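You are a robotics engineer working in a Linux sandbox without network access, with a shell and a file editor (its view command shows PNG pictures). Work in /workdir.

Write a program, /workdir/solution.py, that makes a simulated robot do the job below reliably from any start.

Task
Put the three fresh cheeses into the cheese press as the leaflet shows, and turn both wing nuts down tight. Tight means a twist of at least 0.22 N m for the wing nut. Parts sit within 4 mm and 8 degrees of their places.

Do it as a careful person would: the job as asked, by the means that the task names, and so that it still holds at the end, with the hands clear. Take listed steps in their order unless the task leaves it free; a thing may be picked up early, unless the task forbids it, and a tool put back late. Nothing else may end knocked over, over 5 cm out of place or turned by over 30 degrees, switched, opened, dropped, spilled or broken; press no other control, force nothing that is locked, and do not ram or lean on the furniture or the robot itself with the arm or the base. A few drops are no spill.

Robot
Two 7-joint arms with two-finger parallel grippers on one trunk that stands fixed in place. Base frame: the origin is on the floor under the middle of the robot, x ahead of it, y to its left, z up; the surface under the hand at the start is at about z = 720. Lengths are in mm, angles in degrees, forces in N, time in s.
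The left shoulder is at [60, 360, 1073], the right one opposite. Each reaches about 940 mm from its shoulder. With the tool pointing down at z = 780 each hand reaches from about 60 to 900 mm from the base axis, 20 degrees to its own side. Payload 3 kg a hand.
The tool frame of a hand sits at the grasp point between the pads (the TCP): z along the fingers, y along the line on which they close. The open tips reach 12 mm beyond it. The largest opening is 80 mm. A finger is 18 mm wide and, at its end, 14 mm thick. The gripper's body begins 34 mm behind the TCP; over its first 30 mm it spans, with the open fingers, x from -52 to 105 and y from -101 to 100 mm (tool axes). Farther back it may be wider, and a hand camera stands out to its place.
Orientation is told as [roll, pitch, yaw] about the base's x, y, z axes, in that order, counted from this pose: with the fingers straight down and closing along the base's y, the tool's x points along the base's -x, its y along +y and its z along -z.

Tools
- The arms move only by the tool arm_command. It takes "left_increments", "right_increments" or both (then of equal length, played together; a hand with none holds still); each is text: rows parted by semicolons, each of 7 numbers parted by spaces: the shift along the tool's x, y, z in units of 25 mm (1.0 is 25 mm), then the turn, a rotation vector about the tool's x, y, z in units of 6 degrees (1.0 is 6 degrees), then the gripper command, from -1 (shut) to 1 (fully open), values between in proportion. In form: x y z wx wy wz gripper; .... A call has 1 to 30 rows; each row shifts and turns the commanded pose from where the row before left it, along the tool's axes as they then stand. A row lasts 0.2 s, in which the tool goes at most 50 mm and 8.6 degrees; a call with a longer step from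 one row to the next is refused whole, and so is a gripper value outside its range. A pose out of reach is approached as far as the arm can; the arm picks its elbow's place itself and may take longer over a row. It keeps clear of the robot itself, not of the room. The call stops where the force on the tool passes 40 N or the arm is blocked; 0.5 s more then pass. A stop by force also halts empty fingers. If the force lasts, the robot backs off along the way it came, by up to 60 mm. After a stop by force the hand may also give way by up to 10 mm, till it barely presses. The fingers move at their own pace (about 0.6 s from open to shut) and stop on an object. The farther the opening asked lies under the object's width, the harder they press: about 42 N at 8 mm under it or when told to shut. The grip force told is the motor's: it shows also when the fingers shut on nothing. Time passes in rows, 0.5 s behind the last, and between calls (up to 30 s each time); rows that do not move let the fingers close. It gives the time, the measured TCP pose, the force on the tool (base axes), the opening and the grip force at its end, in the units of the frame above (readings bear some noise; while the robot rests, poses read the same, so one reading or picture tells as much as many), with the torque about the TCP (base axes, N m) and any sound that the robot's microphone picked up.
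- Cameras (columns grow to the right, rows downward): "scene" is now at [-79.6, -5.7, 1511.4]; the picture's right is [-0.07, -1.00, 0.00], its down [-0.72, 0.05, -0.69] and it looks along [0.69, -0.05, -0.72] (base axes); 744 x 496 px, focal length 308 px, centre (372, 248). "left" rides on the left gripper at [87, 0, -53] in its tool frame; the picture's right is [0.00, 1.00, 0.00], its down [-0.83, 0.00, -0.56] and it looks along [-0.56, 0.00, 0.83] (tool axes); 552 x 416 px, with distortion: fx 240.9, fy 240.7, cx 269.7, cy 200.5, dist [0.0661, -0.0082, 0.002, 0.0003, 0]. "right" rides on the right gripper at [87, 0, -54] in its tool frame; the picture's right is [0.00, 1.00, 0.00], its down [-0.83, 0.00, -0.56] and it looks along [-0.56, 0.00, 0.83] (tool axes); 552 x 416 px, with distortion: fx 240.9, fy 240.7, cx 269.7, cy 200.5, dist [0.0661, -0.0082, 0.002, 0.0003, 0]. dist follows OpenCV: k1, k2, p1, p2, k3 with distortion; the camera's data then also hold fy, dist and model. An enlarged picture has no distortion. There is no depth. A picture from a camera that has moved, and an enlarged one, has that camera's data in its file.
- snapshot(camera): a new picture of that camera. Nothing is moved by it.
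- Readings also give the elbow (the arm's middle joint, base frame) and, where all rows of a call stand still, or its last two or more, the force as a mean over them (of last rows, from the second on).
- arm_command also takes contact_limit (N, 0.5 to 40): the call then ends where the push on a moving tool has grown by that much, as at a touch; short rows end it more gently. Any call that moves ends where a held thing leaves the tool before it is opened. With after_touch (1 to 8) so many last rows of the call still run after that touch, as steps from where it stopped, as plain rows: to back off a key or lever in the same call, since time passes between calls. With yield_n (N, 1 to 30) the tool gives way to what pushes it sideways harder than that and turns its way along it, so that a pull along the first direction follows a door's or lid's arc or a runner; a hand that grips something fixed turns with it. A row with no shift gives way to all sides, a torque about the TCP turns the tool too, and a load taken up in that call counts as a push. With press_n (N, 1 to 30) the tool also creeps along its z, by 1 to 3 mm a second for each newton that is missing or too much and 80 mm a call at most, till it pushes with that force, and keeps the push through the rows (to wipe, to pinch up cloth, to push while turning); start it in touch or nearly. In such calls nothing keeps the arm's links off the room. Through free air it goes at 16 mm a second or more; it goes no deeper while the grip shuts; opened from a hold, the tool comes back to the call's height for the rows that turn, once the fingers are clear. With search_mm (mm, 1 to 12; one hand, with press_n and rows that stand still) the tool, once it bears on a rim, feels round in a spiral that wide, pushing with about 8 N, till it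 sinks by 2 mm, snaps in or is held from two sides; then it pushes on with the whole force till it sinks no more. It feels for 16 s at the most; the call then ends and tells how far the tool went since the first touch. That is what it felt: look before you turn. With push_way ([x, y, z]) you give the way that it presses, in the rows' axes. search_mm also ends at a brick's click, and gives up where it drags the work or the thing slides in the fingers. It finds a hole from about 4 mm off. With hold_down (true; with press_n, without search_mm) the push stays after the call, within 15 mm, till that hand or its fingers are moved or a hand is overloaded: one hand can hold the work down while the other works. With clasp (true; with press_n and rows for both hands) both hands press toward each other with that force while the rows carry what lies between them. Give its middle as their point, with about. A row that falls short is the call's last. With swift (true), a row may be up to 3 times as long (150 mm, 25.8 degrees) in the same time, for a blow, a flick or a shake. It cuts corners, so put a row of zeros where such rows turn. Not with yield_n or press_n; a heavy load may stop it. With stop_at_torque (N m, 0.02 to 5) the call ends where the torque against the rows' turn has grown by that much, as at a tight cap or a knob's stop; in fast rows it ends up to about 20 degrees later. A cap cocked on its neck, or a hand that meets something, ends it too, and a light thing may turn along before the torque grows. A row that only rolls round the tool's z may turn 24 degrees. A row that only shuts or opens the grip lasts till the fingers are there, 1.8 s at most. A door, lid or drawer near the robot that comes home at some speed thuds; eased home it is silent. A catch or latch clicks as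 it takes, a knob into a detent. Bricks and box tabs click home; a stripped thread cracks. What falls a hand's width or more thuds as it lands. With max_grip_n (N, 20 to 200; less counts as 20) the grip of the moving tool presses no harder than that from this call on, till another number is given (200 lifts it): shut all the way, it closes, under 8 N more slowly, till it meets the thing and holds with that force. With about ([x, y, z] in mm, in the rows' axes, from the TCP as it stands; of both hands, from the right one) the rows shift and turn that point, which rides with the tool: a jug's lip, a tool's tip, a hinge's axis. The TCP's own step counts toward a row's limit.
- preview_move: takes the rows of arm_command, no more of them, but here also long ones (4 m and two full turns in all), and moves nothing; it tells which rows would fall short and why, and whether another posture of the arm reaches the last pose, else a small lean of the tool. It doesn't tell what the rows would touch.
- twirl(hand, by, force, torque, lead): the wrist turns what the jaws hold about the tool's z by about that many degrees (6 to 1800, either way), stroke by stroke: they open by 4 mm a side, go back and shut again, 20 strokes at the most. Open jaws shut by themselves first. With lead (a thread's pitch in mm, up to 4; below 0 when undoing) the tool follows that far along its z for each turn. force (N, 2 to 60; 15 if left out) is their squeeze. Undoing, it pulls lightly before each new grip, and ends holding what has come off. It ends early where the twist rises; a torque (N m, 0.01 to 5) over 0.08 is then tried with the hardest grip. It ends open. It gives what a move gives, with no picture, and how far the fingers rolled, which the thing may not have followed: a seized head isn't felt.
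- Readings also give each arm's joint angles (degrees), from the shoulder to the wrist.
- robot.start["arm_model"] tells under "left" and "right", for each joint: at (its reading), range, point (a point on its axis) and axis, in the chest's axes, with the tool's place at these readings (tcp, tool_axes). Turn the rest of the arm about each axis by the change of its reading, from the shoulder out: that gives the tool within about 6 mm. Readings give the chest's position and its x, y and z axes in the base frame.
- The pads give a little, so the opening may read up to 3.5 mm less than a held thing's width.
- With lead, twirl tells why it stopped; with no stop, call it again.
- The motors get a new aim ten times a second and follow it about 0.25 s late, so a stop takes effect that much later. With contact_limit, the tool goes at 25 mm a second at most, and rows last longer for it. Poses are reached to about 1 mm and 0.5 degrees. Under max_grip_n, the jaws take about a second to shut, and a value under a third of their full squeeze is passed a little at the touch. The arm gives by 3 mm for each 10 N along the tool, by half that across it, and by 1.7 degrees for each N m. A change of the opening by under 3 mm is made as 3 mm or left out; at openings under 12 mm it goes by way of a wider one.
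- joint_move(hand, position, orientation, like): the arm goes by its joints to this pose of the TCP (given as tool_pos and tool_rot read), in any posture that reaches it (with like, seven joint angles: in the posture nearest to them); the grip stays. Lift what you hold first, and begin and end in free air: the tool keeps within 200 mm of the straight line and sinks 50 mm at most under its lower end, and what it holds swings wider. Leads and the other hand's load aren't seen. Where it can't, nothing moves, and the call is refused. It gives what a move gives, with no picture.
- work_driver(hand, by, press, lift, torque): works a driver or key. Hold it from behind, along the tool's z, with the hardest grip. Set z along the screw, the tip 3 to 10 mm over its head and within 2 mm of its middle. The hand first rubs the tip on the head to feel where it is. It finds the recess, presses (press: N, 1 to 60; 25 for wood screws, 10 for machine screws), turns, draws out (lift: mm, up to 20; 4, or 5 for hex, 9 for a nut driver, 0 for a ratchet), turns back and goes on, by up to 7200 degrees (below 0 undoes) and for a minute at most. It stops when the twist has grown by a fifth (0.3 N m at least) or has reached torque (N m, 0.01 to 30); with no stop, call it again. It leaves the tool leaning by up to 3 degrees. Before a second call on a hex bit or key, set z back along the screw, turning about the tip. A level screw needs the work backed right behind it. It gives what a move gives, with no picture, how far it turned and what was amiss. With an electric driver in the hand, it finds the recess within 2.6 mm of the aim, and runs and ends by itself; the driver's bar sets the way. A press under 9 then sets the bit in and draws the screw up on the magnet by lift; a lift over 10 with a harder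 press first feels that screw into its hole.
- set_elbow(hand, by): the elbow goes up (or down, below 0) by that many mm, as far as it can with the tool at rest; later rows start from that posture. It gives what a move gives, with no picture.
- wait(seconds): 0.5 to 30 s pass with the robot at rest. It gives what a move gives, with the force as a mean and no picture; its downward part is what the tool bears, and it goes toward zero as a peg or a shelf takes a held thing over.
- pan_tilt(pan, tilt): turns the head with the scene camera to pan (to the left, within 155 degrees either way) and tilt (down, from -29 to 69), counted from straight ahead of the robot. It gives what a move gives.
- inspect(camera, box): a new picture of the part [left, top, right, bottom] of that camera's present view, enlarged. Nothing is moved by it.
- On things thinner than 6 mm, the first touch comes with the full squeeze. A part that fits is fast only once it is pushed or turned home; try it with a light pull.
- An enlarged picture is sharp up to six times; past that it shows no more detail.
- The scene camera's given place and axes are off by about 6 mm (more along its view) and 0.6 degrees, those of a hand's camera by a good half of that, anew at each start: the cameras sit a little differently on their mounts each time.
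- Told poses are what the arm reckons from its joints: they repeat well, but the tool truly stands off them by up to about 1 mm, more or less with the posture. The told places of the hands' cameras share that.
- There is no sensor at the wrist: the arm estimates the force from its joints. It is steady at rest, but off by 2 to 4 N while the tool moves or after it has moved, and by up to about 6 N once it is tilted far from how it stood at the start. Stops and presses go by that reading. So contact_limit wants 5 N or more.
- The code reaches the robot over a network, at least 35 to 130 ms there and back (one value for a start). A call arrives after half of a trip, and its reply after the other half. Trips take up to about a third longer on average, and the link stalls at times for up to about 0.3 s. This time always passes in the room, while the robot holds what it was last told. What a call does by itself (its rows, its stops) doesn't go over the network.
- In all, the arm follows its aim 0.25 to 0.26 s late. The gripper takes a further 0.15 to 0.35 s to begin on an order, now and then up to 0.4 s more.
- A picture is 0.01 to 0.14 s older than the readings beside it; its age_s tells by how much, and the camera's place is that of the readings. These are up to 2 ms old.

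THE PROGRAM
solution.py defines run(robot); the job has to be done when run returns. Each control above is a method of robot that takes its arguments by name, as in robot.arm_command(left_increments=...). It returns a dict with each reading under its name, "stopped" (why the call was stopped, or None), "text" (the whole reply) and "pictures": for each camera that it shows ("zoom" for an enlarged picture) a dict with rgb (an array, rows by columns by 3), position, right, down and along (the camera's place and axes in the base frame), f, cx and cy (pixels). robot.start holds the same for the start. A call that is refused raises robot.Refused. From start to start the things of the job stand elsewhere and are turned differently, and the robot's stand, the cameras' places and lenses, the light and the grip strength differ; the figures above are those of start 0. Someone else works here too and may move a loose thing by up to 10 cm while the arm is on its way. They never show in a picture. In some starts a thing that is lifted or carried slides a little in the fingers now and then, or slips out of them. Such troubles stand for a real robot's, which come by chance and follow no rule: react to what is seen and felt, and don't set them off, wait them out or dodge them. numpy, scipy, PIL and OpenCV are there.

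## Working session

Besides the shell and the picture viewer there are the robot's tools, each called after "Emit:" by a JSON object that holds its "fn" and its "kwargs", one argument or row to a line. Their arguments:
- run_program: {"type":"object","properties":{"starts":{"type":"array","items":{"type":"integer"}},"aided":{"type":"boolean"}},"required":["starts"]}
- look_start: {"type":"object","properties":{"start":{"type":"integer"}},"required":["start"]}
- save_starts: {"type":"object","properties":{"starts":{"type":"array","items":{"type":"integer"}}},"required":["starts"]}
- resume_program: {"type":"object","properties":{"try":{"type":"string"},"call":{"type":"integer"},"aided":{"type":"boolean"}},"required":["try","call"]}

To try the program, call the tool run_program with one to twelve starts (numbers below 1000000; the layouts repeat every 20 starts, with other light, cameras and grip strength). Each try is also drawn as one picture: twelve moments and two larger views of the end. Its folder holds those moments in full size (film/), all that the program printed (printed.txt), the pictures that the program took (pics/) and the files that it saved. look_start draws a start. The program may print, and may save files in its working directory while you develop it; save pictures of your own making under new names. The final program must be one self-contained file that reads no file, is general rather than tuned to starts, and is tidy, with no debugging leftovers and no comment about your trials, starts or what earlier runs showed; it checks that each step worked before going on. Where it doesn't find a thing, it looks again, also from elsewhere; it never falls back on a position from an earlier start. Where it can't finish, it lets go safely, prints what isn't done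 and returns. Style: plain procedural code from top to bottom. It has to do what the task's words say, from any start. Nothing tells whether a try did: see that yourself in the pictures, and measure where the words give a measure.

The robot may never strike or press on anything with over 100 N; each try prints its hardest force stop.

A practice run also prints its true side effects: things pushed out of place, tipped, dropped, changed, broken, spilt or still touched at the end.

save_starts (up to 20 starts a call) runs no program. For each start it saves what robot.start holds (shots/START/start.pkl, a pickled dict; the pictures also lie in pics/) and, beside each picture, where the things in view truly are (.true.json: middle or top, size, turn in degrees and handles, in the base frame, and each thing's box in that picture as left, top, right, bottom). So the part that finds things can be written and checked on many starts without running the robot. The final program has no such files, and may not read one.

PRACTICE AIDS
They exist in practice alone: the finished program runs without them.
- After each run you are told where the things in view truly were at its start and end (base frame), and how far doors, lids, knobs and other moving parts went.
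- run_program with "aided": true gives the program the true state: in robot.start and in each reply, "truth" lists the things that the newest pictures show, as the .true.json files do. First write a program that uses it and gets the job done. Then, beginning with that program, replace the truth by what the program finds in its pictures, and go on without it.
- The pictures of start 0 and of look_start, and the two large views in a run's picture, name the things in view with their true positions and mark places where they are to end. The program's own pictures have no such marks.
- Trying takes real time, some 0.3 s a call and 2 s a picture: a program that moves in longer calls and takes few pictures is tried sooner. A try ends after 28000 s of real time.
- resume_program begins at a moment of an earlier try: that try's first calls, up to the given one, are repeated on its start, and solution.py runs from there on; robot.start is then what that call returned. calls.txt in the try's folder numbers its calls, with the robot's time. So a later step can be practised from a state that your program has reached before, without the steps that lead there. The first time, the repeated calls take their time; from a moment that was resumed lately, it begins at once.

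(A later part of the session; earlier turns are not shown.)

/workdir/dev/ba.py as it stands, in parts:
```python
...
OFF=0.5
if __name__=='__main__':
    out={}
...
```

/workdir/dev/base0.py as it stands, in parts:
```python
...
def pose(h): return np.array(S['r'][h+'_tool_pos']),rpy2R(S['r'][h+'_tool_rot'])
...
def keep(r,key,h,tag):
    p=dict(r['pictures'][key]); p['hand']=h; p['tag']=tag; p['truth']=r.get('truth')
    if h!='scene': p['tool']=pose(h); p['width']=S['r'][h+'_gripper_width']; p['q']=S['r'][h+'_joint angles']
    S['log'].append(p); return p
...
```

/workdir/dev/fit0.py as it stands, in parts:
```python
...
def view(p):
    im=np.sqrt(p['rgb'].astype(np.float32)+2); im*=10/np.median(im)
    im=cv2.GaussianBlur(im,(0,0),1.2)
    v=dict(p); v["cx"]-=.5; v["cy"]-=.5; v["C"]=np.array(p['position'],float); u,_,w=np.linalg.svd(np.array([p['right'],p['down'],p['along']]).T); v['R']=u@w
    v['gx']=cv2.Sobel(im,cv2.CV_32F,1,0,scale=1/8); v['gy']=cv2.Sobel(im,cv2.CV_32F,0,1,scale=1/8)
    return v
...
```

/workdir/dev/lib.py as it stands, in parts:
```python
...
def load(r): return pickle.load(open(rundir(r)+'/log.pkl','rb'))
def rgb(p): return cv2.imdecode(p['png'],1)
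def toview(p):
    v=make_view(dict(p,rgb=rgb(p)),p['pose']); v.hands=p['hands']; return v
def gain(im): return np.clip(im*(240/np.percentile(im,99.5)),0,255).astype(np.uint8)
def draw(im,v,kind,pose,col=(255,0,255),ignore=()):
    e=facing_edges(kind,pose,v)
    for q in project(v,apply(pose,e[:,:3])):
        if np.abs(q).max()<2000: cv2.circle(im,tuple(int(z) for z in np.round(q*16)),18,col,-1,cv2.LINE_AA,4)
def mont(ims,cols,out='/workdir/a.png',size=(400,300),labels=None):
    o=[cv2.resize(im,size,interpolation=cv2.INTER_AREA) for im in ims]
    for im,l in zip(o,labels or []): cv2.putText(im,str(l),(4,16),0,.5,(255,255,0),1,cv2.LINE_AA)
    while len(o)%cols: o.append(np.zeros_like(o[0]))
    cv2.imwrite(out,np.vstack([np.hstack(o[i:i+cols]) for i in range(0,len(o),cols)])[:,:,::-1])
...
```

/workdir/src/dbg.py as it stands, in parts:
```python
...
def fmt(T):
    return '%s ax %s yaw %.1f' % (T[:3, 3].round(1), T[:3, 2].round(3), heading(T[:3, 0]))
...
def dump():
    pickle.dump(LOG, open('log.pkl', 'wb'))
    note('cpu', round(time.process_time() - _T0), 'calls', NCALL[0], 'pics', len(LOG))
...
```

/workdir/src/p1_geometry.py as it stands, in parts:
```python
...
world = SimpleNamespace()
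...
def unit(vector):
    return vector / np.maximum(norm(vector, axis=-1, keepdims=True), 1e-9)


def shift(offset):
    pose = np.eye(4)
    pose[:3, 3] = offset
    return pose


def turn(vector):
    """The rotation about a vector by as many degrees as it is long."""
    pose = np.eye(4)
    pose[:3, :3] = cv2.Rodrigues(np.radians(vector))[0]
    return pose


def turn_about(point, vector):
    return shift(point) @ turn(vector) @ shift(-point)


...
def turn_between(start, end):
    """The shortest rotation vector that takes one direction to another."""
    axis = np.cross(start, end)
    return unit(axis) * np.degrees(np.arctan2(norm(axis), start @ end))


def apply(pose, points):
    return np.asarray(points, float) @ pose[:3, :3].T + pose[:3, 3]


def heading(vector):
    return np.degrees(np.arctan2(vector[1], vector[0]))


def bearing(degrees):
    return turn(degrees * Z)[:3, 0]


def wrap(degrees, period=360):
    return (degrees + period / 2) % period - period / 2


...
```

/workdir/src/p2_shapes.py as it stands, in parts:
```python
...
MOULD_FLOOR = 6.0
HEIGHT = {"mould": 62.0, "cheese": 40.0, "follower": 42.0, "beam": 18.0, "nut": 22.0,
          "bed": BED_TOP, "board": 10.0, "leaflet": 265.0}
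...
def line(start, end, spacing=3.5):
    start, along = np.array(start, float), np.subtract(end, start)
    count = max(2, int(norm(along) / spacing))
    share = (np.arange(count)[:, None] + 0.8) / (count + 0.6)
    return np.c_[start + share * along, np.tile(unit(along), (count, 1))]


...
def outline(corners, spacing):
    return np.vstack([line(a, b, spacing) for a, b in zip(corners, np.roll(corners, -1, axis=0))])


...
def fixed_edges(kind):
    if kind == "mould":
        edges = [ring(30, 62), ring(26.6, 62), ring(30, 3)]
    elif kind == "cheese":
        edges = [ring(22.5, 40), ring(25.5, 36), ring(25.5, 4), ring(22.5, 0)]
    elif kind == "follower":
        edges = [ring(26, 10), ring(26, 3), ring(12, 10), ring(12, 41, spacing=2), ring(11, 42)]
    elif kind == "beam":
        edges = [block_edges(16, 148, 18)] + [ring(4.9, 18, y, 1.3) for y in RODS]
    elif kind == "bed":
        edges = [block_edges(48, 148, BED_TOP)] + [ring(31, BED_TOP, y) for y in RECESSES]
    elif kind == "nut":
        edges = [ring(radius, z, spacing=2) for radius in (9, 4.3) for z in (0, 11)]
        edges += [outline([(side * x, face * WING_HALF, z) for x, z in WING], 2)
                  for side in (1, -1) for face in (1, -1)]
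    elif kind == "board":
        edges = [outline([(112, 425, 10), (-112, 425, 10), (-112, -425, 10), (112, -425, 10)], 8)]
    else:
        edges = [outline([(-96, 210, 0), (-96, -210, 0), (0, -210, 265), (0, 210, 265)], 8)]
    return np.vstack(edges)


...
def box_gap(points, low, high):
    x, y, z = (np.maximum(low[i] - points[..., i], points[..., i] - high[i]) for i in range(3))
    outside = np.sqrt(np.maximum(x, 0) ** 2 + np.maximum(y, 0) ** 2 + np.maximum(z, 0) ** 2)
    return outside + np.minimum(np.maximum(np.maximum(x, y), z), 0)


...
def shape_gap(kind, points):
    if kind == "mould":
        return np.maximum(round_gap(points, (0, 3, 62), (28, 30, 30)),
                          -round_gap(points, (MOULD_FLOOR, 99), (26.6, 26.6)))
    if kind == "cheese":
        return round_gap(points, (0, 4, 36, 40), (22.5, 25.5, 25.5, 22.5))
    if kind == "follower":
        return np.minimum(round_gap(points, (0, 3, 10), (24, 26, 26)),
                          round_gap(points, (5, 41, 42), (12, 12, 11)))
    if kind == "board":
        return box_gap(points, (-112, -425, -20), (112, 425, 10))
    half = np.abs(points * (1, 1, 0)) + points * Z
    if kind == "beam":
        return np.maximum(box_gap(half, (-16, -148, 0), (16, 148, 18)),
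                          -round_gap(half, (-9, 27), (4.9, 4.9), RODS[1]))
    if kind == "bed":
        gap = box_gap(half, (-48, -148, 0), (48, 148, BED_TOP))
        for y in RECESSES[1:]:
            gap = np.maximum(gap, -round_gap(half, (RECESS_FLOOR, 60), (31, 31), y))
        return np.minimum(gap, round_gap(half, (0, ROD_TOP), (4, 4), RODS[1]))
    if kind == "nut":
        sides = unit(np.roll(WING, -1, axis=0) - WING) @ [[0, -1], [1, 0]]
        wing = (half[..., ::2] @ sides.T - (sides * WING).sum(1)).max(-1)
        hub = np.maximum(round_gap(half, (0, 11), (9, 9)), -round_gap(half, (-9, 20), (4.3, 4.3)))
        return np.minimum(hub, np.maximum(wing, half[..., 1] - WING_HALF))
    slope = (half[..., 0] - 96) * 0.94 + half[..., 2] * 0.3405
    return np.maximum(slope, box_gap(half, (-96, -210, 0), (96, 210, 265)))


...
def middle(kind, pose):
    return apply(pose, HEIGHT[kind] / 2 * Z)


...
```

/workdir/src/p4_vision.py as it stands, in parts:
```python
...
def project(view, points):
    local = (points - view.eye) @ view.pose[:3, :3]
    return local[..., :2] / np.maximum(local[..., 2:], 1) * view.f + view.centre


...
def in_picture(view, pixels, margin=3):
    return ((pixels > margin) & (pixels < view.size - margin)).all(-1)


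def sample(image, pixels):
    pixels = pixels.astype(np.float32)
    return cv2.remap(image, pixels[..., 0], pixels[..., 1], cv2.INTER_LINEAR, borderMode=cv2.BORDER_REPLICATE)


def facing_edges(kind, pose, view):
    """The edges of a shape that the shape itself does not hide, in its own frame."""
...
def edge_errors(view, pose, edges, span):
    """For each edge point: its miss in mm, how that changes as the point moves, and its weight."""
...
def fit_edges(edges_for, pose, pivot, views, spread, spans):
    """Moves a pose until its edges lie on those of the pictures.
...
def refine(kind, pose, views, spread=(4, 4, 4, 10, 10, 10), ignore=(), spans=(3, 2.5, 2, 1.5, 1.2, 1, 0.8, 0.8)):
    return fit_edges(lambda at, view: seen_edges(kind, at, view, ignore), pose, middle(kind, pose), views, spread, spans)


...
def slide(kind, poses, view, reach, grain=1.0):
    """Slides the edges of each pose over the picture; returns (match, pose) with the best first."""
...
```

```bash
cd /workdir; grep -h cal runs/00[89]*/notes.txt | awk '{printf "%s %s | ", $3,$4} END{print ""}'; cat > src/p5_find.py <<'E'
# ---------------------------------------------------------------- finding things

@lru_cache(maxsize=None)
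def stances(kind, fallen=False):
    """The ways in which a thing may rest, with its middle over the origin."""
    if kind == "nut":
        turns = [turn(yaw * Z) @ turn(tip * X) @ turn(roll * Z)
                 for yaw in range(0, 360, 15) for tip, roll in ((90, 0), (90, 20), (90, -20), (125, 0), (0, 0))]
    elif kind in ("bed", "board", "leaflet"):
        turns = [turn(yaw * Z) for yaw in np.arange(-20, 21, 2.0)]
    elif kind == "beam":
        turns = [turn(yaw * Z) for yaw in np.arange(-90, 90, 1.5) if fallen or abs(yaw) < 16]
    elif fallen:
        tips = {"mould": (90,), "cheese": (90,), "follower": (115,)}[kind]
        turns = [turn(tip * bearing(yaw)) for tip in tips for yaw in range(0, 360, 15)] + [turn(180 * X)]
    else:
        turns = [np.eye(4)] + [turn(tip * bearing(yaw)) for tip, step in ((11, 45), (21, 30))
                               for yaw in range(0, 360, step)]
    foot = {"bed": 10, "beam": 22, "board": 0, "leaflet": 0, "nut": 3}.get(kind, 6)
    return [shift((foot + HEIGHT[kind] / 2) * Z) @ rotation @ shift(-HEIGHT[kind] / 2 * Z) for rotation in turns]


@lru_cache(maxsize=None)
def inner_points(kind):
    edges = fixed_edges(kind)[:, :3]
    ticks = [np.linspace(low, high, 17) for low, high in zip(edges.min(0), edges.max(0))]
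    grid = np.stack(np.meshgrid(*ticks), axis=-1).reshape(-1, 3)
    grid = grid[shape_gap(kind, grid) < -0.7]
    return grid[::len(grid) // 150 + 1]


def colour_of(kind, pose, view):
    """The median colour where a shape shows, as green and blue relative to red, and its brightness."""
    pixels = project(view, apply(pose, inner_points(kind)))
    colours = sample(view.rgb, pixels[None])[0] + 1.0
    return np.median(np.c_[colours[:, 1:] / colours[:, :1], colours.mean(1) / np.median(view.rgb)], axis=0)


def scan(kind, poses, view, centre, extent, cell=50.0, grain=1.0):
    """The best matches of a shape's poses over a stretch of the table, one for each place."""
    matches = []
    for offset in product(*(np.arange(-np.ceil(half / cell - 0.5), half / cell + 0.5) * cell for half in extent)):
        spot = shift((*centre[:2] + offset, world.table))
        if in_picture(view, project(view, middle(kind, spot @ poses[0])), -10):
            matches += slide(kind, [spot @ pose for pose in poses], view, 0.55 * cell, grain)[:1]
    distinct = []
    for match in sorted(matches, key=lambda match: -match[0]):
        if all(norm(middle(kind, match[1]) - middle(kind, other[1])) > 12 for other in distinct):
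            distinct.append(match)
    return distinct


E
cat > dev/t1.py <<'E'
from lib import *
import time
runs=['007']+[r.split('/')[-1] for r in sorted(glob.glob('/workdir/runs/00[89]*'))]
NAME={'bed':'bed','beam':'beam','board':'draining','leaflet':'leaflet','mould':'mould','cheese':'fresh','follower':'follower','nut':'nut'}
def truths(L):
    T={}
    for p in L:
        for t in p['truth'] or []:
            if not any(k[0]==t['name'] and norm(np.subtract(k[1],t['centre']))<8 for k in T): T[t['name'],tuple(t['centre'])]=t
    return list(T.values())
if __name__=='__main__':
  ims=[]
  for r in runs:
    L=load(r); tr=truths(L); o=r[4:]; t0=time.time(); im=gain(rgb(L[9]))
    for kind,i,c,ext in (('bed',8,(770,0),(140,220)),('beam',8,(650,0),(140,220)),('board',8,(720,0),(100,220)),('leaflet',9,(1000,-150),(150,250))):
        v=toview(L[i]); m=scan(kind,stances(kind),v,np.array(c),ext,80,1.4)
        f=sorted([refine(kind,p,[v],(10,10,.1,.1,.1,3),spans=(8,6,5,4,3,3)) for s,p in m[:3]],key=lambda z:-z[1])
        t=[t for t in tr if NAME[kind] in t['name']]
        o+=' | %s %.2f/%.2f %.2f %s'%(kind,m[0][0],m[1][0],f[0][1],(np.r_[f[0][0][:2,3]-t[0]['centre'][:2],wrap(heading(f[0][0][:3,0])-t[0]['yaw']-90,180)].round(0) if t else f[0][0][:2,3].round()))
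        draw(im,toview(L[9]),kind,f[0][0])
    ims.append(im); print(o,round(time.time()-t0,1))
  mont(ims,5,size=(360,240))
E
cd dev; python3 t1.py
```

```text
left 0.86 | right 0.84 | 2 calls | left 0.9 | right 0.85 | 2 calls | left 0.92 | right 0.88 | 2 calls | left 0.91 | right 0.85 | 2 calls | left 0.9 | right 0.8 | 2 calls | left 0.86 | right 0.85 | 2 calls | left 0.93 | right 0.87 | 1 calls | left 0.89 | right 0.83 | 2 calls | left 0.92 | right 0.86 | 2 calls | left 0.92 | right 0.85 | 1 calls | left 0.88 | right 0.8 | 2 calls | left 0.91 | right 0.86 | 2 calls | left 0.86 | right 0.8 | 2 calls | left 0.91 | right 0.85 | 2 calls | left 0.9 | right 0.83 | 2 calls | left 0.87 | right 0.85 | 2 calls | left 0.9 | right 0.84 | 2 calls | left 0.92 | right 0.85 | 2 calls | left 0.92 | right 0.83 | 2 calls | 
 | bed 0.34/0.19 0.73 [ 5. -2. -1.] | beam 0.41/0.28 0.93 [ 2. -0. -0.] | board 0.29/0.23 0.68 [-2. -0. -0.] | leaflet 0.31/0.30 0.56 [ 64. 300.  -5.] 4.9
start101 | bed 0.39/0.21 0.77 [-11. -13.   0.] | beam 0.42/0.27 0.90 [-12. -13.   0.] | board 0.28/0.23 0.67 [-17. -12.  -0.] | leaflet 0.31/0.29 0.59 [  43. -329.    3.] 5.0
start102 | bed 0.37/0.19 0.75 [-2. -3.  0.] | beam 0.39/0.25 0.91 [-2. -3. -0.] | board 0.29/0.27 0.69 [-7. -5. -0.] | leaflet 0.35/0.31 0.55 [-11.  -3.  -1.] 5.0
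start103 | bed 0.34/0.19 0.72 [16.  2.  0.] | beam 0.42/0.26 0.89 [14.  3. -0.] | board 0.31/0.26 0.66 [-101.  -97.    0.] | leaflet 0.34/0.28 0.53 [73.  1.  0.] 4.9
start104 | bed 0.32/0.19 0.70 [-20. -12.   1.] | beam 0.34/0.25 0.87 [-18. -12.   0.] | board 0.26/0.25 0.66 [-25. -18.  -0.] | leaflet 0.29/0.25 0.45 [ 25. -11.   1.] 4.7
start105 | bed 0.36/0.22 0.75 [ 2.  3. -1.] | beam 0.40/0.22 0.88 [ 2.  3. -0.] | board 0.25/0.24 0.56 [-79.  10.   2.] | leaflet 0.32/0.32 0.58 [-12. 314.   3.] 4.8
start106 | bed 0.35/0.19 0.54 [25. 20. -0.] | beam 0.40/0.25 0.75 [20. 24. -1.] | board 0.26/0.24 0.51 [21. 13.  0.] | leaflet 0.37/0.31 0.53 [  17. -289.    5.] 5.3
start107 | bed 0.41/0.21 0.74 [ 5.  5. -1.] | beam 0.42/0.26 0.87 [4. 5. 0.] | board 0.27/0.23 0.54 [ 4. 12.  0.] | leaflet 0.35/0.32 0.60 [  78. -306.    7.] 5.2
start108 | bed 0.35/0.20 0.70 [-12.  -6.   1.] | beam 0.40/0.24 0.83 [-12.  -9.   1.] | board 0.29/0.25 0.68 [-18.  -1.   0.] | leaflet 0.31/0.24 0.51 [ 28. -12.   1.] 5.4
start109 | bed 0.32/0.20 0.68 [14. -6. -0.] | beam 0.46/0.26 0.88 [11. -3. -1.] | board 0.29/0.27 0.63 [-122.  139.   -0.] | leaflet 0.33/0.33 0.60 [ 79. -21.   1.] 4.9
start110 | bed 0.33/0.23 0.73 [15.  1. -1.] | beam 0.39/0.24 0.92 [12.  2. -1.] | board 0.22/0.22 0.61 [11.  3. -1.] | leaflet 0.31/0.28 0.54 [75. -4.  1.] 5.5
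start111 | bed 0.34/0.20 0.63 [ -7. -13.  -1.] | beam 0.36/0.25 0.84 [ -6. -14.  -0.] | board 0.27/0.25 0.65 [-12. -17.  -0.] | leaflet 0.29/0.24 0.48 [33. -3.  0.] 5.8
start112 | bed 0.35/0.19 0.71 [-12.  -9.   2.] | beam 0.43/0.30 0.89 [-12. -10.   1.] | board 0.26/0.25 0.62 [-18.  -8.   1.] | leaflet 0.31/0.28 0.60 [35. -4.  2.] 5.6
start113 | bed 0.34/0.18 0.57 [-24.   2.  -2.] | beam 0.35/0.24 0.74 [-22.   1.  -1.] | board 0.24/0.23 0.61 [-28.   6.  -1.] | leaflet 0.29/0.28 0.58 [6. 5. 0.] 5.7
start114 | bed 0.36/0.19 0.73 [16. 10. -1.] | beam 0.40/0.27 0.92 [13. 11.  0.] | board 0.27/0.25 0.61 [9. 8. 1.] | leaflet 0.35/0.28 0.51 [ 42. 308. -15.] 5.4
start115 | bed 0.33/0.20 0.73 [1. 3. 1.] | beam 0.38/0.28 0.88 [-0.  2.  0.] | board 0.28/0.28 0.63 [-114. -139.    0.] | leaflet 0.31/0.29 0.55 [  45. -304.   11.] 5.6
start116 | bed 0.33/0.20 0.74 [ 2. 15. -0.] | beam 0.34/0.27 0.91 [ 0. 14. -0.] | board 0.27/0.25 0.66 [-4. 24.  0.] | leaflet 0.33/0.32 0.50 [55. 12. -0.] 5.5
start117 | bed 0.35/0.22 0.72 [0. 2. 0.] | beam 0.43/0.28 0.92 [-1.  1.  0.] | board 0.28/0.25 0.62 [-6.  2.  0.] | leaflet 0.32/0.30 0.53 [56. -3.  1.] 5.3
start118 | bed 0.39/0.18 0.66 [26. 11. -1.] | beam 0.39/0.27 0.87 [21. 12. -1.] | board 0.30/0.29 0.53 [-100.  191.   -0.] | leaflet 0.34/0.34 0.59 [33. 13.  0.] 5.2
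start119 | bed 0.37/0.19 0.75 [-2. -9. -1.] | beam 0.40/0.26 0.91 [-2. -8. -1.] | board 0.27/0.23 0.51 [-110. -176.   -1.] | leaflet 0.33/0.26 0.52 [ 42. -13.  -2.] 5.2
```

View /workdir/a.png

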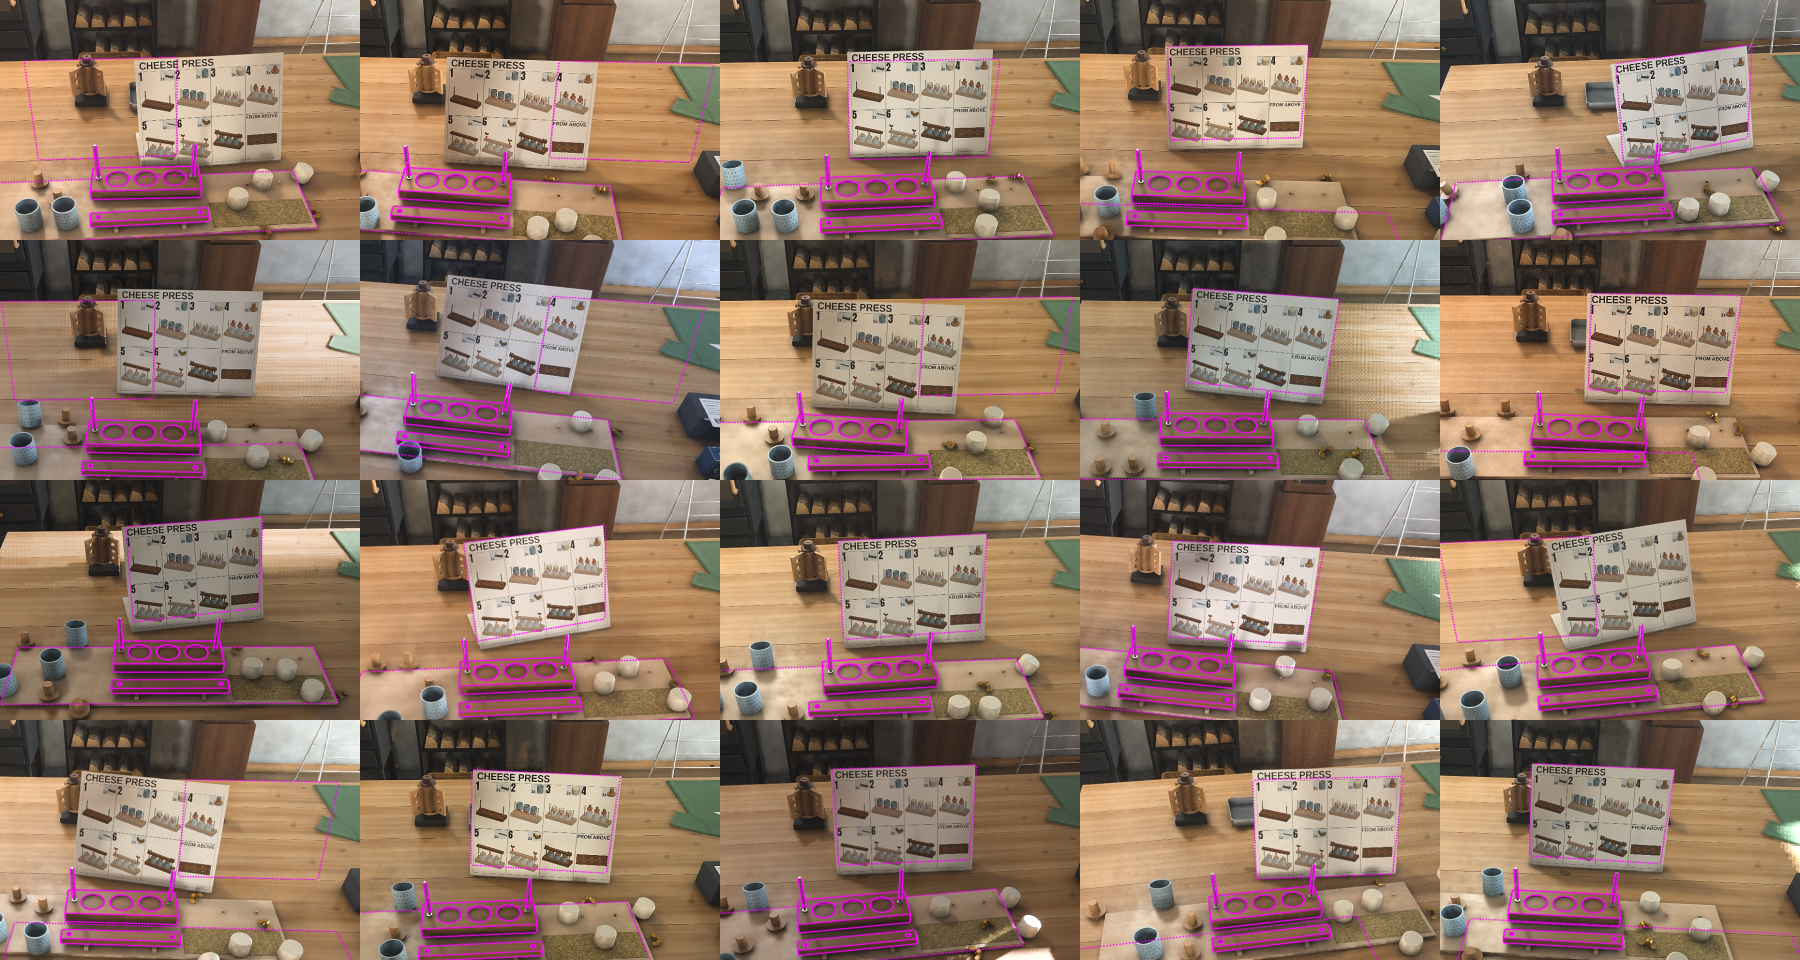

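```bash
cd /workdir/dev; cat > t2.py <<'E'
from t1 import *
def tpose(t,z): return shift((*t['centre'][:2],z))@turn(wrap(t['yaw']-90,180)*Z)
ims=[]
for r in runs[0],runs[4],runs[14]:
    L=load(r); tr=truths(L); g=lambda n:[t for t in tr if n in t['name']][0]
    bed=tpose(g('bed'),730); v=toview(L[9]); v8=toview(L[8])
    m=scan('bed',stances('bed'),v8,bed[:2,3],(20,20),80,1.4); p,_=refine('bed',m[0][1],[v8],(10,10,.1,.1,.1,3),spans=(8,6,5,4,3,3))
    fixr=turn_about(v.eye,turn_between(unit(p[:3,3]-v.eye),unit(bed[:3,3]-v.eye)))
    for w in v,v8: w.pose=fixr@w.pose
    p,s=fit_edges(lambda at,vw:facing_edges('bed',at,vw),bed,v.eye,[v,v8],(3,3,3,1,1,1),(6,5,4,3,3,3))
    v.pose=inv(p)@v.pose; v.eye=v.pose[:3,3]
    lf=tpose(g('leaflet'),720); print(fmt(lf),s)
    # rectify onto the face x=-96..0
    for x0,x1 in ((-96.5,0),):
        u,w=np.meshgrid(np.arange(250,-250,-1.),np.arange(330,-30,-1.))
        d=unit(np.array([x1-x0,0,265.]))
        P=np.array([x0,0,0])+u[...,None]*Y+w[...,None]*d
        im=gain(sample(v.rgb,project(v,apply(lf,P))))
        for k in (40,250,460): im[:,k]=(255,0,0)
        for k in (330,330-282): im[k]=(255,0,0)
        ims.append(im)
mont(ims,3,size=(500,360))
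E
python3 t2.py
```

```text
[ 991. -237.  720.] ax [0. 0. 1.] yaw 4.0 0.7432134051817162
[1038. -334.  720.] ax [0. 0. 1.] yaw 12.0 0.7708994725078614
[1023. -184.  720.] ax [0. 0. 1.] yaw 15.0 0.7211756453137333
```

View /workdir/a.png

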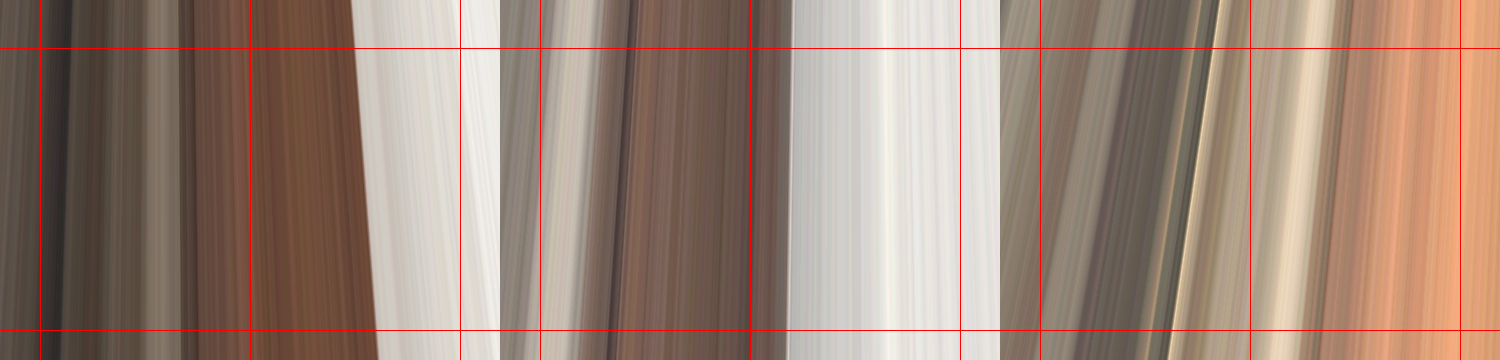

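```bash
cd /workdir/dev; sed -i 's/v.pose=inv(p)@v.pose/v.pose=bed@inv(p)@v.pose/; s/((-96.5,0),)/((-96.5,0),(-96.5,37))/; s/mont(ims,3/mont(ims[::2]+ims[1::2],3/' t2.py; python3 t2.py
```

```text
[ 991. -237.  720.] ax [0. 0. 1.] yaw 4.0 0.7432134051817162
[1038. -334.  720.] ax [0. 0. 1.] yaw 12.0 0.7708994725078614
[1023. -184.  720.] ax [0. 0. 1.] yaw 15.0 0.7211756453137333
```

View /workdir/a.png

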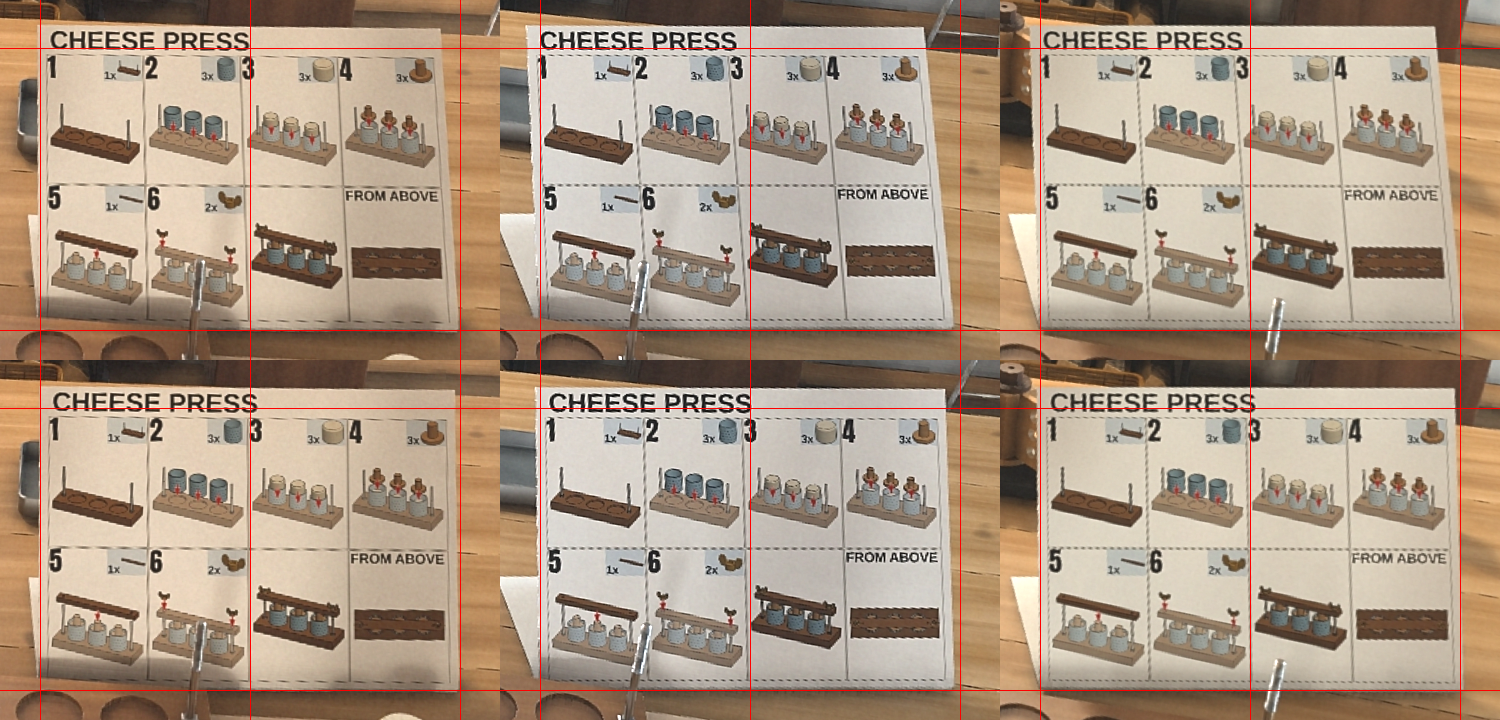

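```bash
cd /workdir; python3 - <<'E'
import re
p='src/p2_shapes.py'; s=open(p).read()
s=s.replace('''        edges = [outline([(-96, 210, 0), (-96, -210, 0), (0, -210, 265), (0, 210, 265)], 8)]
''','''        foot, up = np.array([-96.0, 0, 0]), np.array([138.0, 0, 265]) / 300
        edges = [line(foot + h * up - 200 * Y, foot + h * up + 200 * Y, 10) for h in (0, 10, 141, 273, 300)]
        edges += [line(foot + y * Y, foot + y * Y + 273 * up, 10) for y in (-210, -100, 0, 100, 210)]
''')
s=s.replace('''    slope = (half[..., 0] - 96) * 0.94 + half[..., 2] * 0.3405
    return np.maximum(slope, box_gap(half, (-96, -210, 0), (96, 210, 265)))''','''    face = (points - (-96, 0, 0)) @ unit(np.array([-265.0, 0, 138]))
    return np.maximum(face, box_gap(points, (-96, -210, 0), (96, 210, 265)))''')
open(p,'w').write(s)
E
cd dev; cat > t3.py <<'E'
from t1 import *
def tpose(t,z): return shift((*t['centre'][:2],z))@turn(wrap(t['yaw']-90,180)*Z)
def best(kind,v,c,ext,n=3):
    m=scan(kind,stances(kind),v,np.array(c),ext,80,1.4)
    f=sorted([refine(kind,p,[v],(10,10,.1,.1,.1,3),spans=(8,6,5,4,3,3)) for s,p in m[:n]],key=lambda z:-z[1]); return f
def err(p,t): return np.r_[middle('bed',p)[:2]-t['centre'][:2],wrap(heading(p[:3,0])-t['yaw']-90,180)].round(1)
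out={}
for r in runs:
    L=load(r); tr=truths(L); g=lambda n:[t for t in tr if n in t['name']][0]; world.things=[]
    v8,v9=toview(L[8]),toview(L[9]); H=[toview(L[i]) for i in (17,18,23,24)]
    b0=best('bed',v8,(770,0),(140,220),1)[0][0]
    m=slide('bed',[b0@turn(a*Z) for a in np.arange(-3,3.1,1)],H[0],40)
    bed,s=refine('bed',m[0][1],H,(4,4,3,.3,.3,2))
    o='%s bed %.2f %s z%.1f'%(r[-3:],s,err(bed,g('bed')),bed[2,3])
    o+=' L %s R %s'%tuple((refine('bed',bed,h,(4,4,3,.1,.1,2))[0][:3,3]-bed[:3,3]).round(1) for h in (H[:2],H[2:]))
    fixr=turn_about(v8.eye,turn_between(unit(bed[:3,3]-v8.eye),unit(b0[:3,3]-v8.eye)))
    p,s=fit_edges(lambda at,vw:facing_edges('bed',at,vw),fixr@bed,v8.eye,[v8],(4,4,4,.6,.6,.6),(6,5,4,3,3,3))
    for v in v8,v9: v.pose=bed@inv(p)@v.pose; v.eye=v.pose[:3,3]
    beam=best('beam',v8,(650,0),(140,220),1)[0][0]
    beam,s=refine('beam',beam,[H[0],H[2]],(4,4,2,.3,.3,2)); o+=' beam %.2f %s z%.1f'%(s,err(beam,g('beam')),beam[2,3])
    T=[toview(L[i]) for i in (13,14,15,16,19,20,21,22)]
    board,s=refine('board',beam@shift((72,0,-22)),T,(4,4,.5,.05,.05,1)); o+=' board %.2f %s'%(s,err(board,g('draining')))
    f=best('leaflet',v9,(1030,-150),(120,280)); o+=' leaf %.2f %.2f %s'%(f[0][1],f[1][1],err(f[0][0],g('leaflet')))
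    print(o); out[r]=(bed,beam,board,f[0][0])
pickle.dump(out,open('fixed.pkl','wb'))
E
python3 t3.py
```

```text
007 bed 0.51 [-0.1 -0.6  0.4] z731.7 L [ 0.1 -0.3 -0.5] R [ 1.3  0.6 -0.8] beam 0.53 [ 0.1 -0.7  0.7] z742.1 board 0.63 [-0.1 -0.7  0.5] leaf 0.59 0.46 [ 4.7 -0.3 -1.5]
101 bed 0.41 [-0.1  0.8 -0.2] z731.5 L [-1.1 -0.8 -0.8] R [ 0.5  0.4 -0.5] beam 0.47 [-1.7 -0.3 -0.3] z739.8 board 0.41 [-1.   0.3 -0.3] leaf 0.64 0.49 [ 3.2 -0.7 -1.8]
102 bed 0.49 [-1.2 -1.3 -0.4] z731.4 L [ 0.2 -0.9 -0.7] R [ 0.8  0.7 -1.1] beam 0.75 [-1.4 -0.8 -0.2] z739.8 board 0.59 [-1.5 -0.3 -0.2] leaf 0.65 0.53 [ 1.4  4.2 -0.4]
103 bed 0.46 [ 0.3 -0.9  0.1] z730.3 L [ 0.4 -0.1 -0.1] R [-1.  -0.5  0.6] beam 0.62 [-0.9 -0.7 -0. ] z741.6 board 0.56 [-0.3 -0.2  0.1] leaf 0.59 0.53 [ 3.5 -2.5  0. ]
104 bed 0.50 [ 0.2 -0.5  0.1] z730.5 L [-0.7  0.2  0.1] R [ 0.2 -0.2  0.4] beam 0.54 [-0.8  0.4  0.1] z739.2 board 0.48 [-0.7 -1.9  0. ] leaf 0.68 0.54 [0.7 5.4 0.7]
105 bed 0.49 [ 0.3 -0.2  0.5] z731.5 L [ 0.5 -0.6 -0.6] R [-0.2  0.5 -0.6] beam 0.55 [ 0.1 -0.9  0.3] z742.8 board 0.38 [-0.2 -0.2  0.4] leaf 0.60 0.52 [ 4.1 -3.1 -0.1]
106 bed 0.31 [1.6 0.4 0.5] z730.1 L [-1.3  0.5  0.1] R [ 0.7 -0.1  0.2] beam 0.44 [0.2 0.9 0.2] z743.9 board 0.50 [ 0.2 -0.2  0. ] leaf 0.53 0.46 [ 8.  -3.1  0.2]
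107 bed 0.48 [ 0.6 -1.   0.1] z731.3 L [-0.5 -0.6 -0.8] R [ 0.6  0.7 -0.5] beam 0.51 [ 0.1 -0.9  0.4] z741.6 board 0.49 [ 0.2 -0.6  0.3] leaf 0.58 0.48 [ 6.4 -3.6 -0.3]
108 bed 0.42 [-2.1  1.   0.3] z732.7 L [ 0.6 -1.3 -1.4] R [ 1.3  1.  -1.2] beam 0.67 [-1.8 -0.6  0.4] z739.9 board 0.41 [-1.9  0.6  0.4] leaf 0.61 0.51 [1.9 4.1 0.1]
109 bed 0.44 [-0.   0.9  0.5] z731.8 L [ 0.4 -2.2 -2.4] R [ 0.7  0.7 -0.8] beam 0.57 [-0.8  0.7  0.1] z744.7 board 0.42 [-0.9  0.6  0.1] leaf 0.57 0.49 [ 6.6 -1.  -0.5]
110 bed 0.55 [ 1.  -0.8 -0. ] z731.4 L [ 0.7 -0.7 -0.9] R [ 0.2  0.3 -0.4] beam 0.71 [ 0.6 -0.8 -0. ] z742.4 board 0.44 [ 0.7 -0.7  0.1] leaf 0.63 0.60 [ 5.4  2.7 -0.3]
111 bed 0.38 [-0.  -1.1 -0.4] z730.6 L [0.3 0.1 0.1] R [ 0.1  1.5 -1.8] beam 0.49 [-0.3  0.  -0.4] z738.8 board 0.47 [-1.2  0.1 -0.3] leaf 0.62 0.49 [-0.8  5.7  0. ]
112 bed 0.55 [ 1.3 -0.3  0.3] z730.1 L [0.3 0.3 0.3] R [-0.5 -0.8  0.8] beam 0.51 [ 0.1 -1.4  0.1] z740.8 board 0.47 [-0.9 -2.1 -0.1] leaf 0.66 0.54 [ 4.5  2.2 -1.1]
113 bed 0.43 [ 2.4 -0.4 -0.6] z729.4 L [-0.5  0.7  1.1] R [ 0.3  0.  -0.3] beam 0.77 [ 0.9 -0.3 -0.3] z743.7 board 0.47 [-0.1 -1.  -0.4] leaf 0.53 0.46 [8.6 0.7 0.4]
114 bed 0.52 [-0.1 -0.5  0.1] z731.3 L [ 0.9 -1.1 -1.2] R [-0.2  0.4 -0.6] beam 0.50 [-1.   0.   0.2] z741.8 board 0.54 [-0.3 -0.8  0.1] leaf 0.64 0.48 [ 2.7 -1.5 -1.5]
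115 bed 0.60 [-0.5 -1.1 -0.1] z731.1 L [ 0.5 -0.7 -0.7] R [ 0.2  0.5 -0.7] beam 0.73 [-0.9 -1.2 -0. ] z738.9 board 0.48 [-0.5 -1.1  0.1] leaf 0.55 0.42 [ 3.3 -0.1 -0.4]
116 bed 0.54 [-0.8 -0.1  0.1] z730.9 L [ 0.1 -0.1 -0.1] R [-0.1 -0.2  0.2] beam 0.76 [-1.6 -0.5  0. ] z742.9 board 0.67 [-1.2  0.8 -0.1] leaf 0.63 0.49 [ 2.6 -2.  -0.8]
117 bed 0.42 [0.7 0.4 0.1] z731.4 L [-0.4 -0.4 -1.5] R [ 0.5 -0.1  0.1] beam 0.62 [ 0.2 -0.5  0.2] z742.3 board 0.48 [-0.3  0.5  0.1] leaf 0.62 0.45 [ 6.  -4.  -1.9]
118 bed 0.44 [ 0.  -0.1 -0.1] z730.9 L [-1.4  0.4  0.6] R [ 0.4  0.1 -0.1] beam 0.46 [-0.2  0.4 -0.2] z740.5 board 0.47 [-0.7 -0.3 -0.1] leaf 0.60 0.46 [ 4.3 -2.3 -1. ]
119 bed 0.44 [ 0.5 -0.6 -0. ] z730.1 L [0.3 0.4 0.4] R [-1.1 -0.8  0.6] beam 0.43 [-0.4  0.  -0.3] z742.2 board 0.39 [ 1.  -0.5 -0.1] leaf 0.67 0.50 [ 1.3  1.5 -1.5]
```

```bash
cd /workdir/dev; cat > t4.py <<'E'
from t1 import *
F=pickle.load(open('fixed.pkl','rb'))
def model(kind,g,eye,n=None):
    def rg(r,z,y,n=48):
        a=np.arange(n)*2*np.pi/n; return np.c_[r*np.cos(a),y+r*np.sin(a),z+0*a,-np.sin(a),np.cos(a),0*a]
    def ln(a,b,n):
        a,b=np.array(a,float),np.array(b,float); s=(np.arange(n)[:,None]+.8)/(n+.6); return np.c_[a+s*(b-a),np.tile(unit(b-a),(n,1))]
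    def rect(a,b,z): return [ln((s*a,-b,z),(s*a,b,z),70) for s in (1,-1)]+[ln((-a,s*b,z),(a,s*b,z),20) for s in (1,-1)]
    if kind=='bed':
        a,b,h,r,sp,ry,rr,fl=g; e=rect(a,b,h)+rect(a,b,0)+[rg(r,z,y) for y in(-sp,0,sp) for z in (h,fl)]
        for y in (-ry,ry):
            d=unit(eye[:2]-(0,y))@[[0,1],[-1,0]]*rr
            e+=[ln((s*d[0],y+s*d[1],42),(s*d[0],y+s*d[1],140),30) for s in (1,-1)]
    else:
        a,b,h,ry,r=g; e=rect(a,b,h)+rect(a,b,0)+[rg(r,h,y,24) for y in (-ry,ry)]
    return np.vstack(e)
def solid(kind,g,Q):
    x,y,z=np.moveaxis(Q,-1,0); y=np.abs(y)
    s=(np.abs(x)<g[0]-.1)&(y<g[1]-.1)&(z<g[2]-.1)
    if kind=='bed': s&=(z<g[7]-.1)|(np.hypot(x,np.minimum(y,np.abs(y-g[4])))>g[3]+.1)
    return s
for kind,g,idx,k,z in (('bed',[48,148,31.5,31,78,128,4,25],(17,18,23,24),0,730),('beam',[16,148,18,128,4.9],(17,23),1,742)):
    g=np.array(g,float); V=[]
    for r in runs:
        L=load(r)
        for i in idx: v=toview(L[i]); v.maps=None; v.light=None; v.rgb=None; V.append([v,F[r][k].copy(),np.zeros(6)]); V[-1][1][2,3]=z
    for span in (3,3,2,2,1.5,1.5,1,1,1):
        H=np.eye(len(g))*1e-2; B=np.zeros(len(g)); keep=[]; sc=[]
        for v,pose,ch in V:
            eye=apply(inv(pose),v.eye); e=model(kind,g,eye)
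            ok=~solid(kind,g,e[:,None,:3]+unit(eye-e[:,None,:3])*np.r_[.5,1:40:1.5][:,None]).any(1)&in_picture(v,project(v,apply(pose,e[:,:3])))
            P,m,ra,w=edge_errors(v,pose,e[ok],span)
            Jg=np.array([(((model(kind,g+d*.01,eye)-e)[ok,:3]@pose[:3,:3].T)*ra).sum(1)*100 for d in np.eye(len(g))]).T
            Jp=np.c_[ra,np.radians(np.cross(P-pose[:3,3],ra))]; w=w**2/(1+(m/(span/3))**2)
            S=np.diag(.1/np.square([3,3,.15,.15,.15,1])); A=np.linalg.inv(Jp.T@(Jp*w[:,None])+S); C=Jp.T@(Jg*w[:,None]); bp=Jp.T@(w*m)-S@ch
            H+=Jg.T@(Jg*w[:,None])-C.T@A@C; B+=Jg.T@(w*m)-C.T@A@bp; keep.append((A,C,bp)); sc.append(np.median(np.abs(m)))
        dg=np.linalg.solve(H,B); g+=dg
        for it,(A,C,bp) in zip(V,keep):
            st=A@(bp-C@dg); it[1]=shift(st[:3])@turn_about(it[1][:3,3],st[3:])@it[1]; it[2]+=st
    print(kind,g,np.mean(sc),np.mean([i[2] for i in V],0))
E
python3 t4.py
```

```text
bed [ 48.49 150.04  28.34  31.3   79.15 130.04   4.01  24.21] 0.1956107053935167 [ 1.46 -0.08  0.01  0.   -0.02 -0.04]
beam [ 16.05 148.83  15.7  128.8    4.72] 0.14885879923817638 [ 0.06  0.05  0.    0.01 -0.03  0.01]
```

```bash
cd /workdir/dev; sed -i 's/H=np.eye(len(g))\*1e-2; B/H=np.eye(len(g))*1e-2; H[1,1]=1e9; B/; s/e=rect(a,b,h)+rect(a,b,0)+\[rg(r,z,y)/e=rect(a,b,h)+[rg(r,z,y)/; s/\[3,3,.15,.15,.15,1\]/[3,3,.4,.2,.2,1]/' t4.py; python3 t4.py; cat > t5.py <<'E'
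from t1 import *
F=pickle.load(open('fixed.pkl','rb'))
ims=[]
for r,i in ((runs[6],18),(runs[6],23),(runs[15],24)):
    L=load(r); v=toview(L[i]); p,s=refine('bed',F[r][0],[v],(3,3,3,.3,.3,1)); im=gain(rgb(L[i])); draw(im,v,'bed',p); ims.append(im)
mont(ims,3,size=(552,416))
E
python3 t5.py
```

```text
bed [ 47.9  148.    31.72  30.9   78.13 128.32   3.9   27.63] 0.195149780897894 [-0.37 -0.07  0.    0.    0.04 -0.03]
beam [ 15.94 148.    17.53 128.11   4.69] 0.1354957046676711 [-0.04  0.04  0.   -0.01 -0.05  0.01]
```

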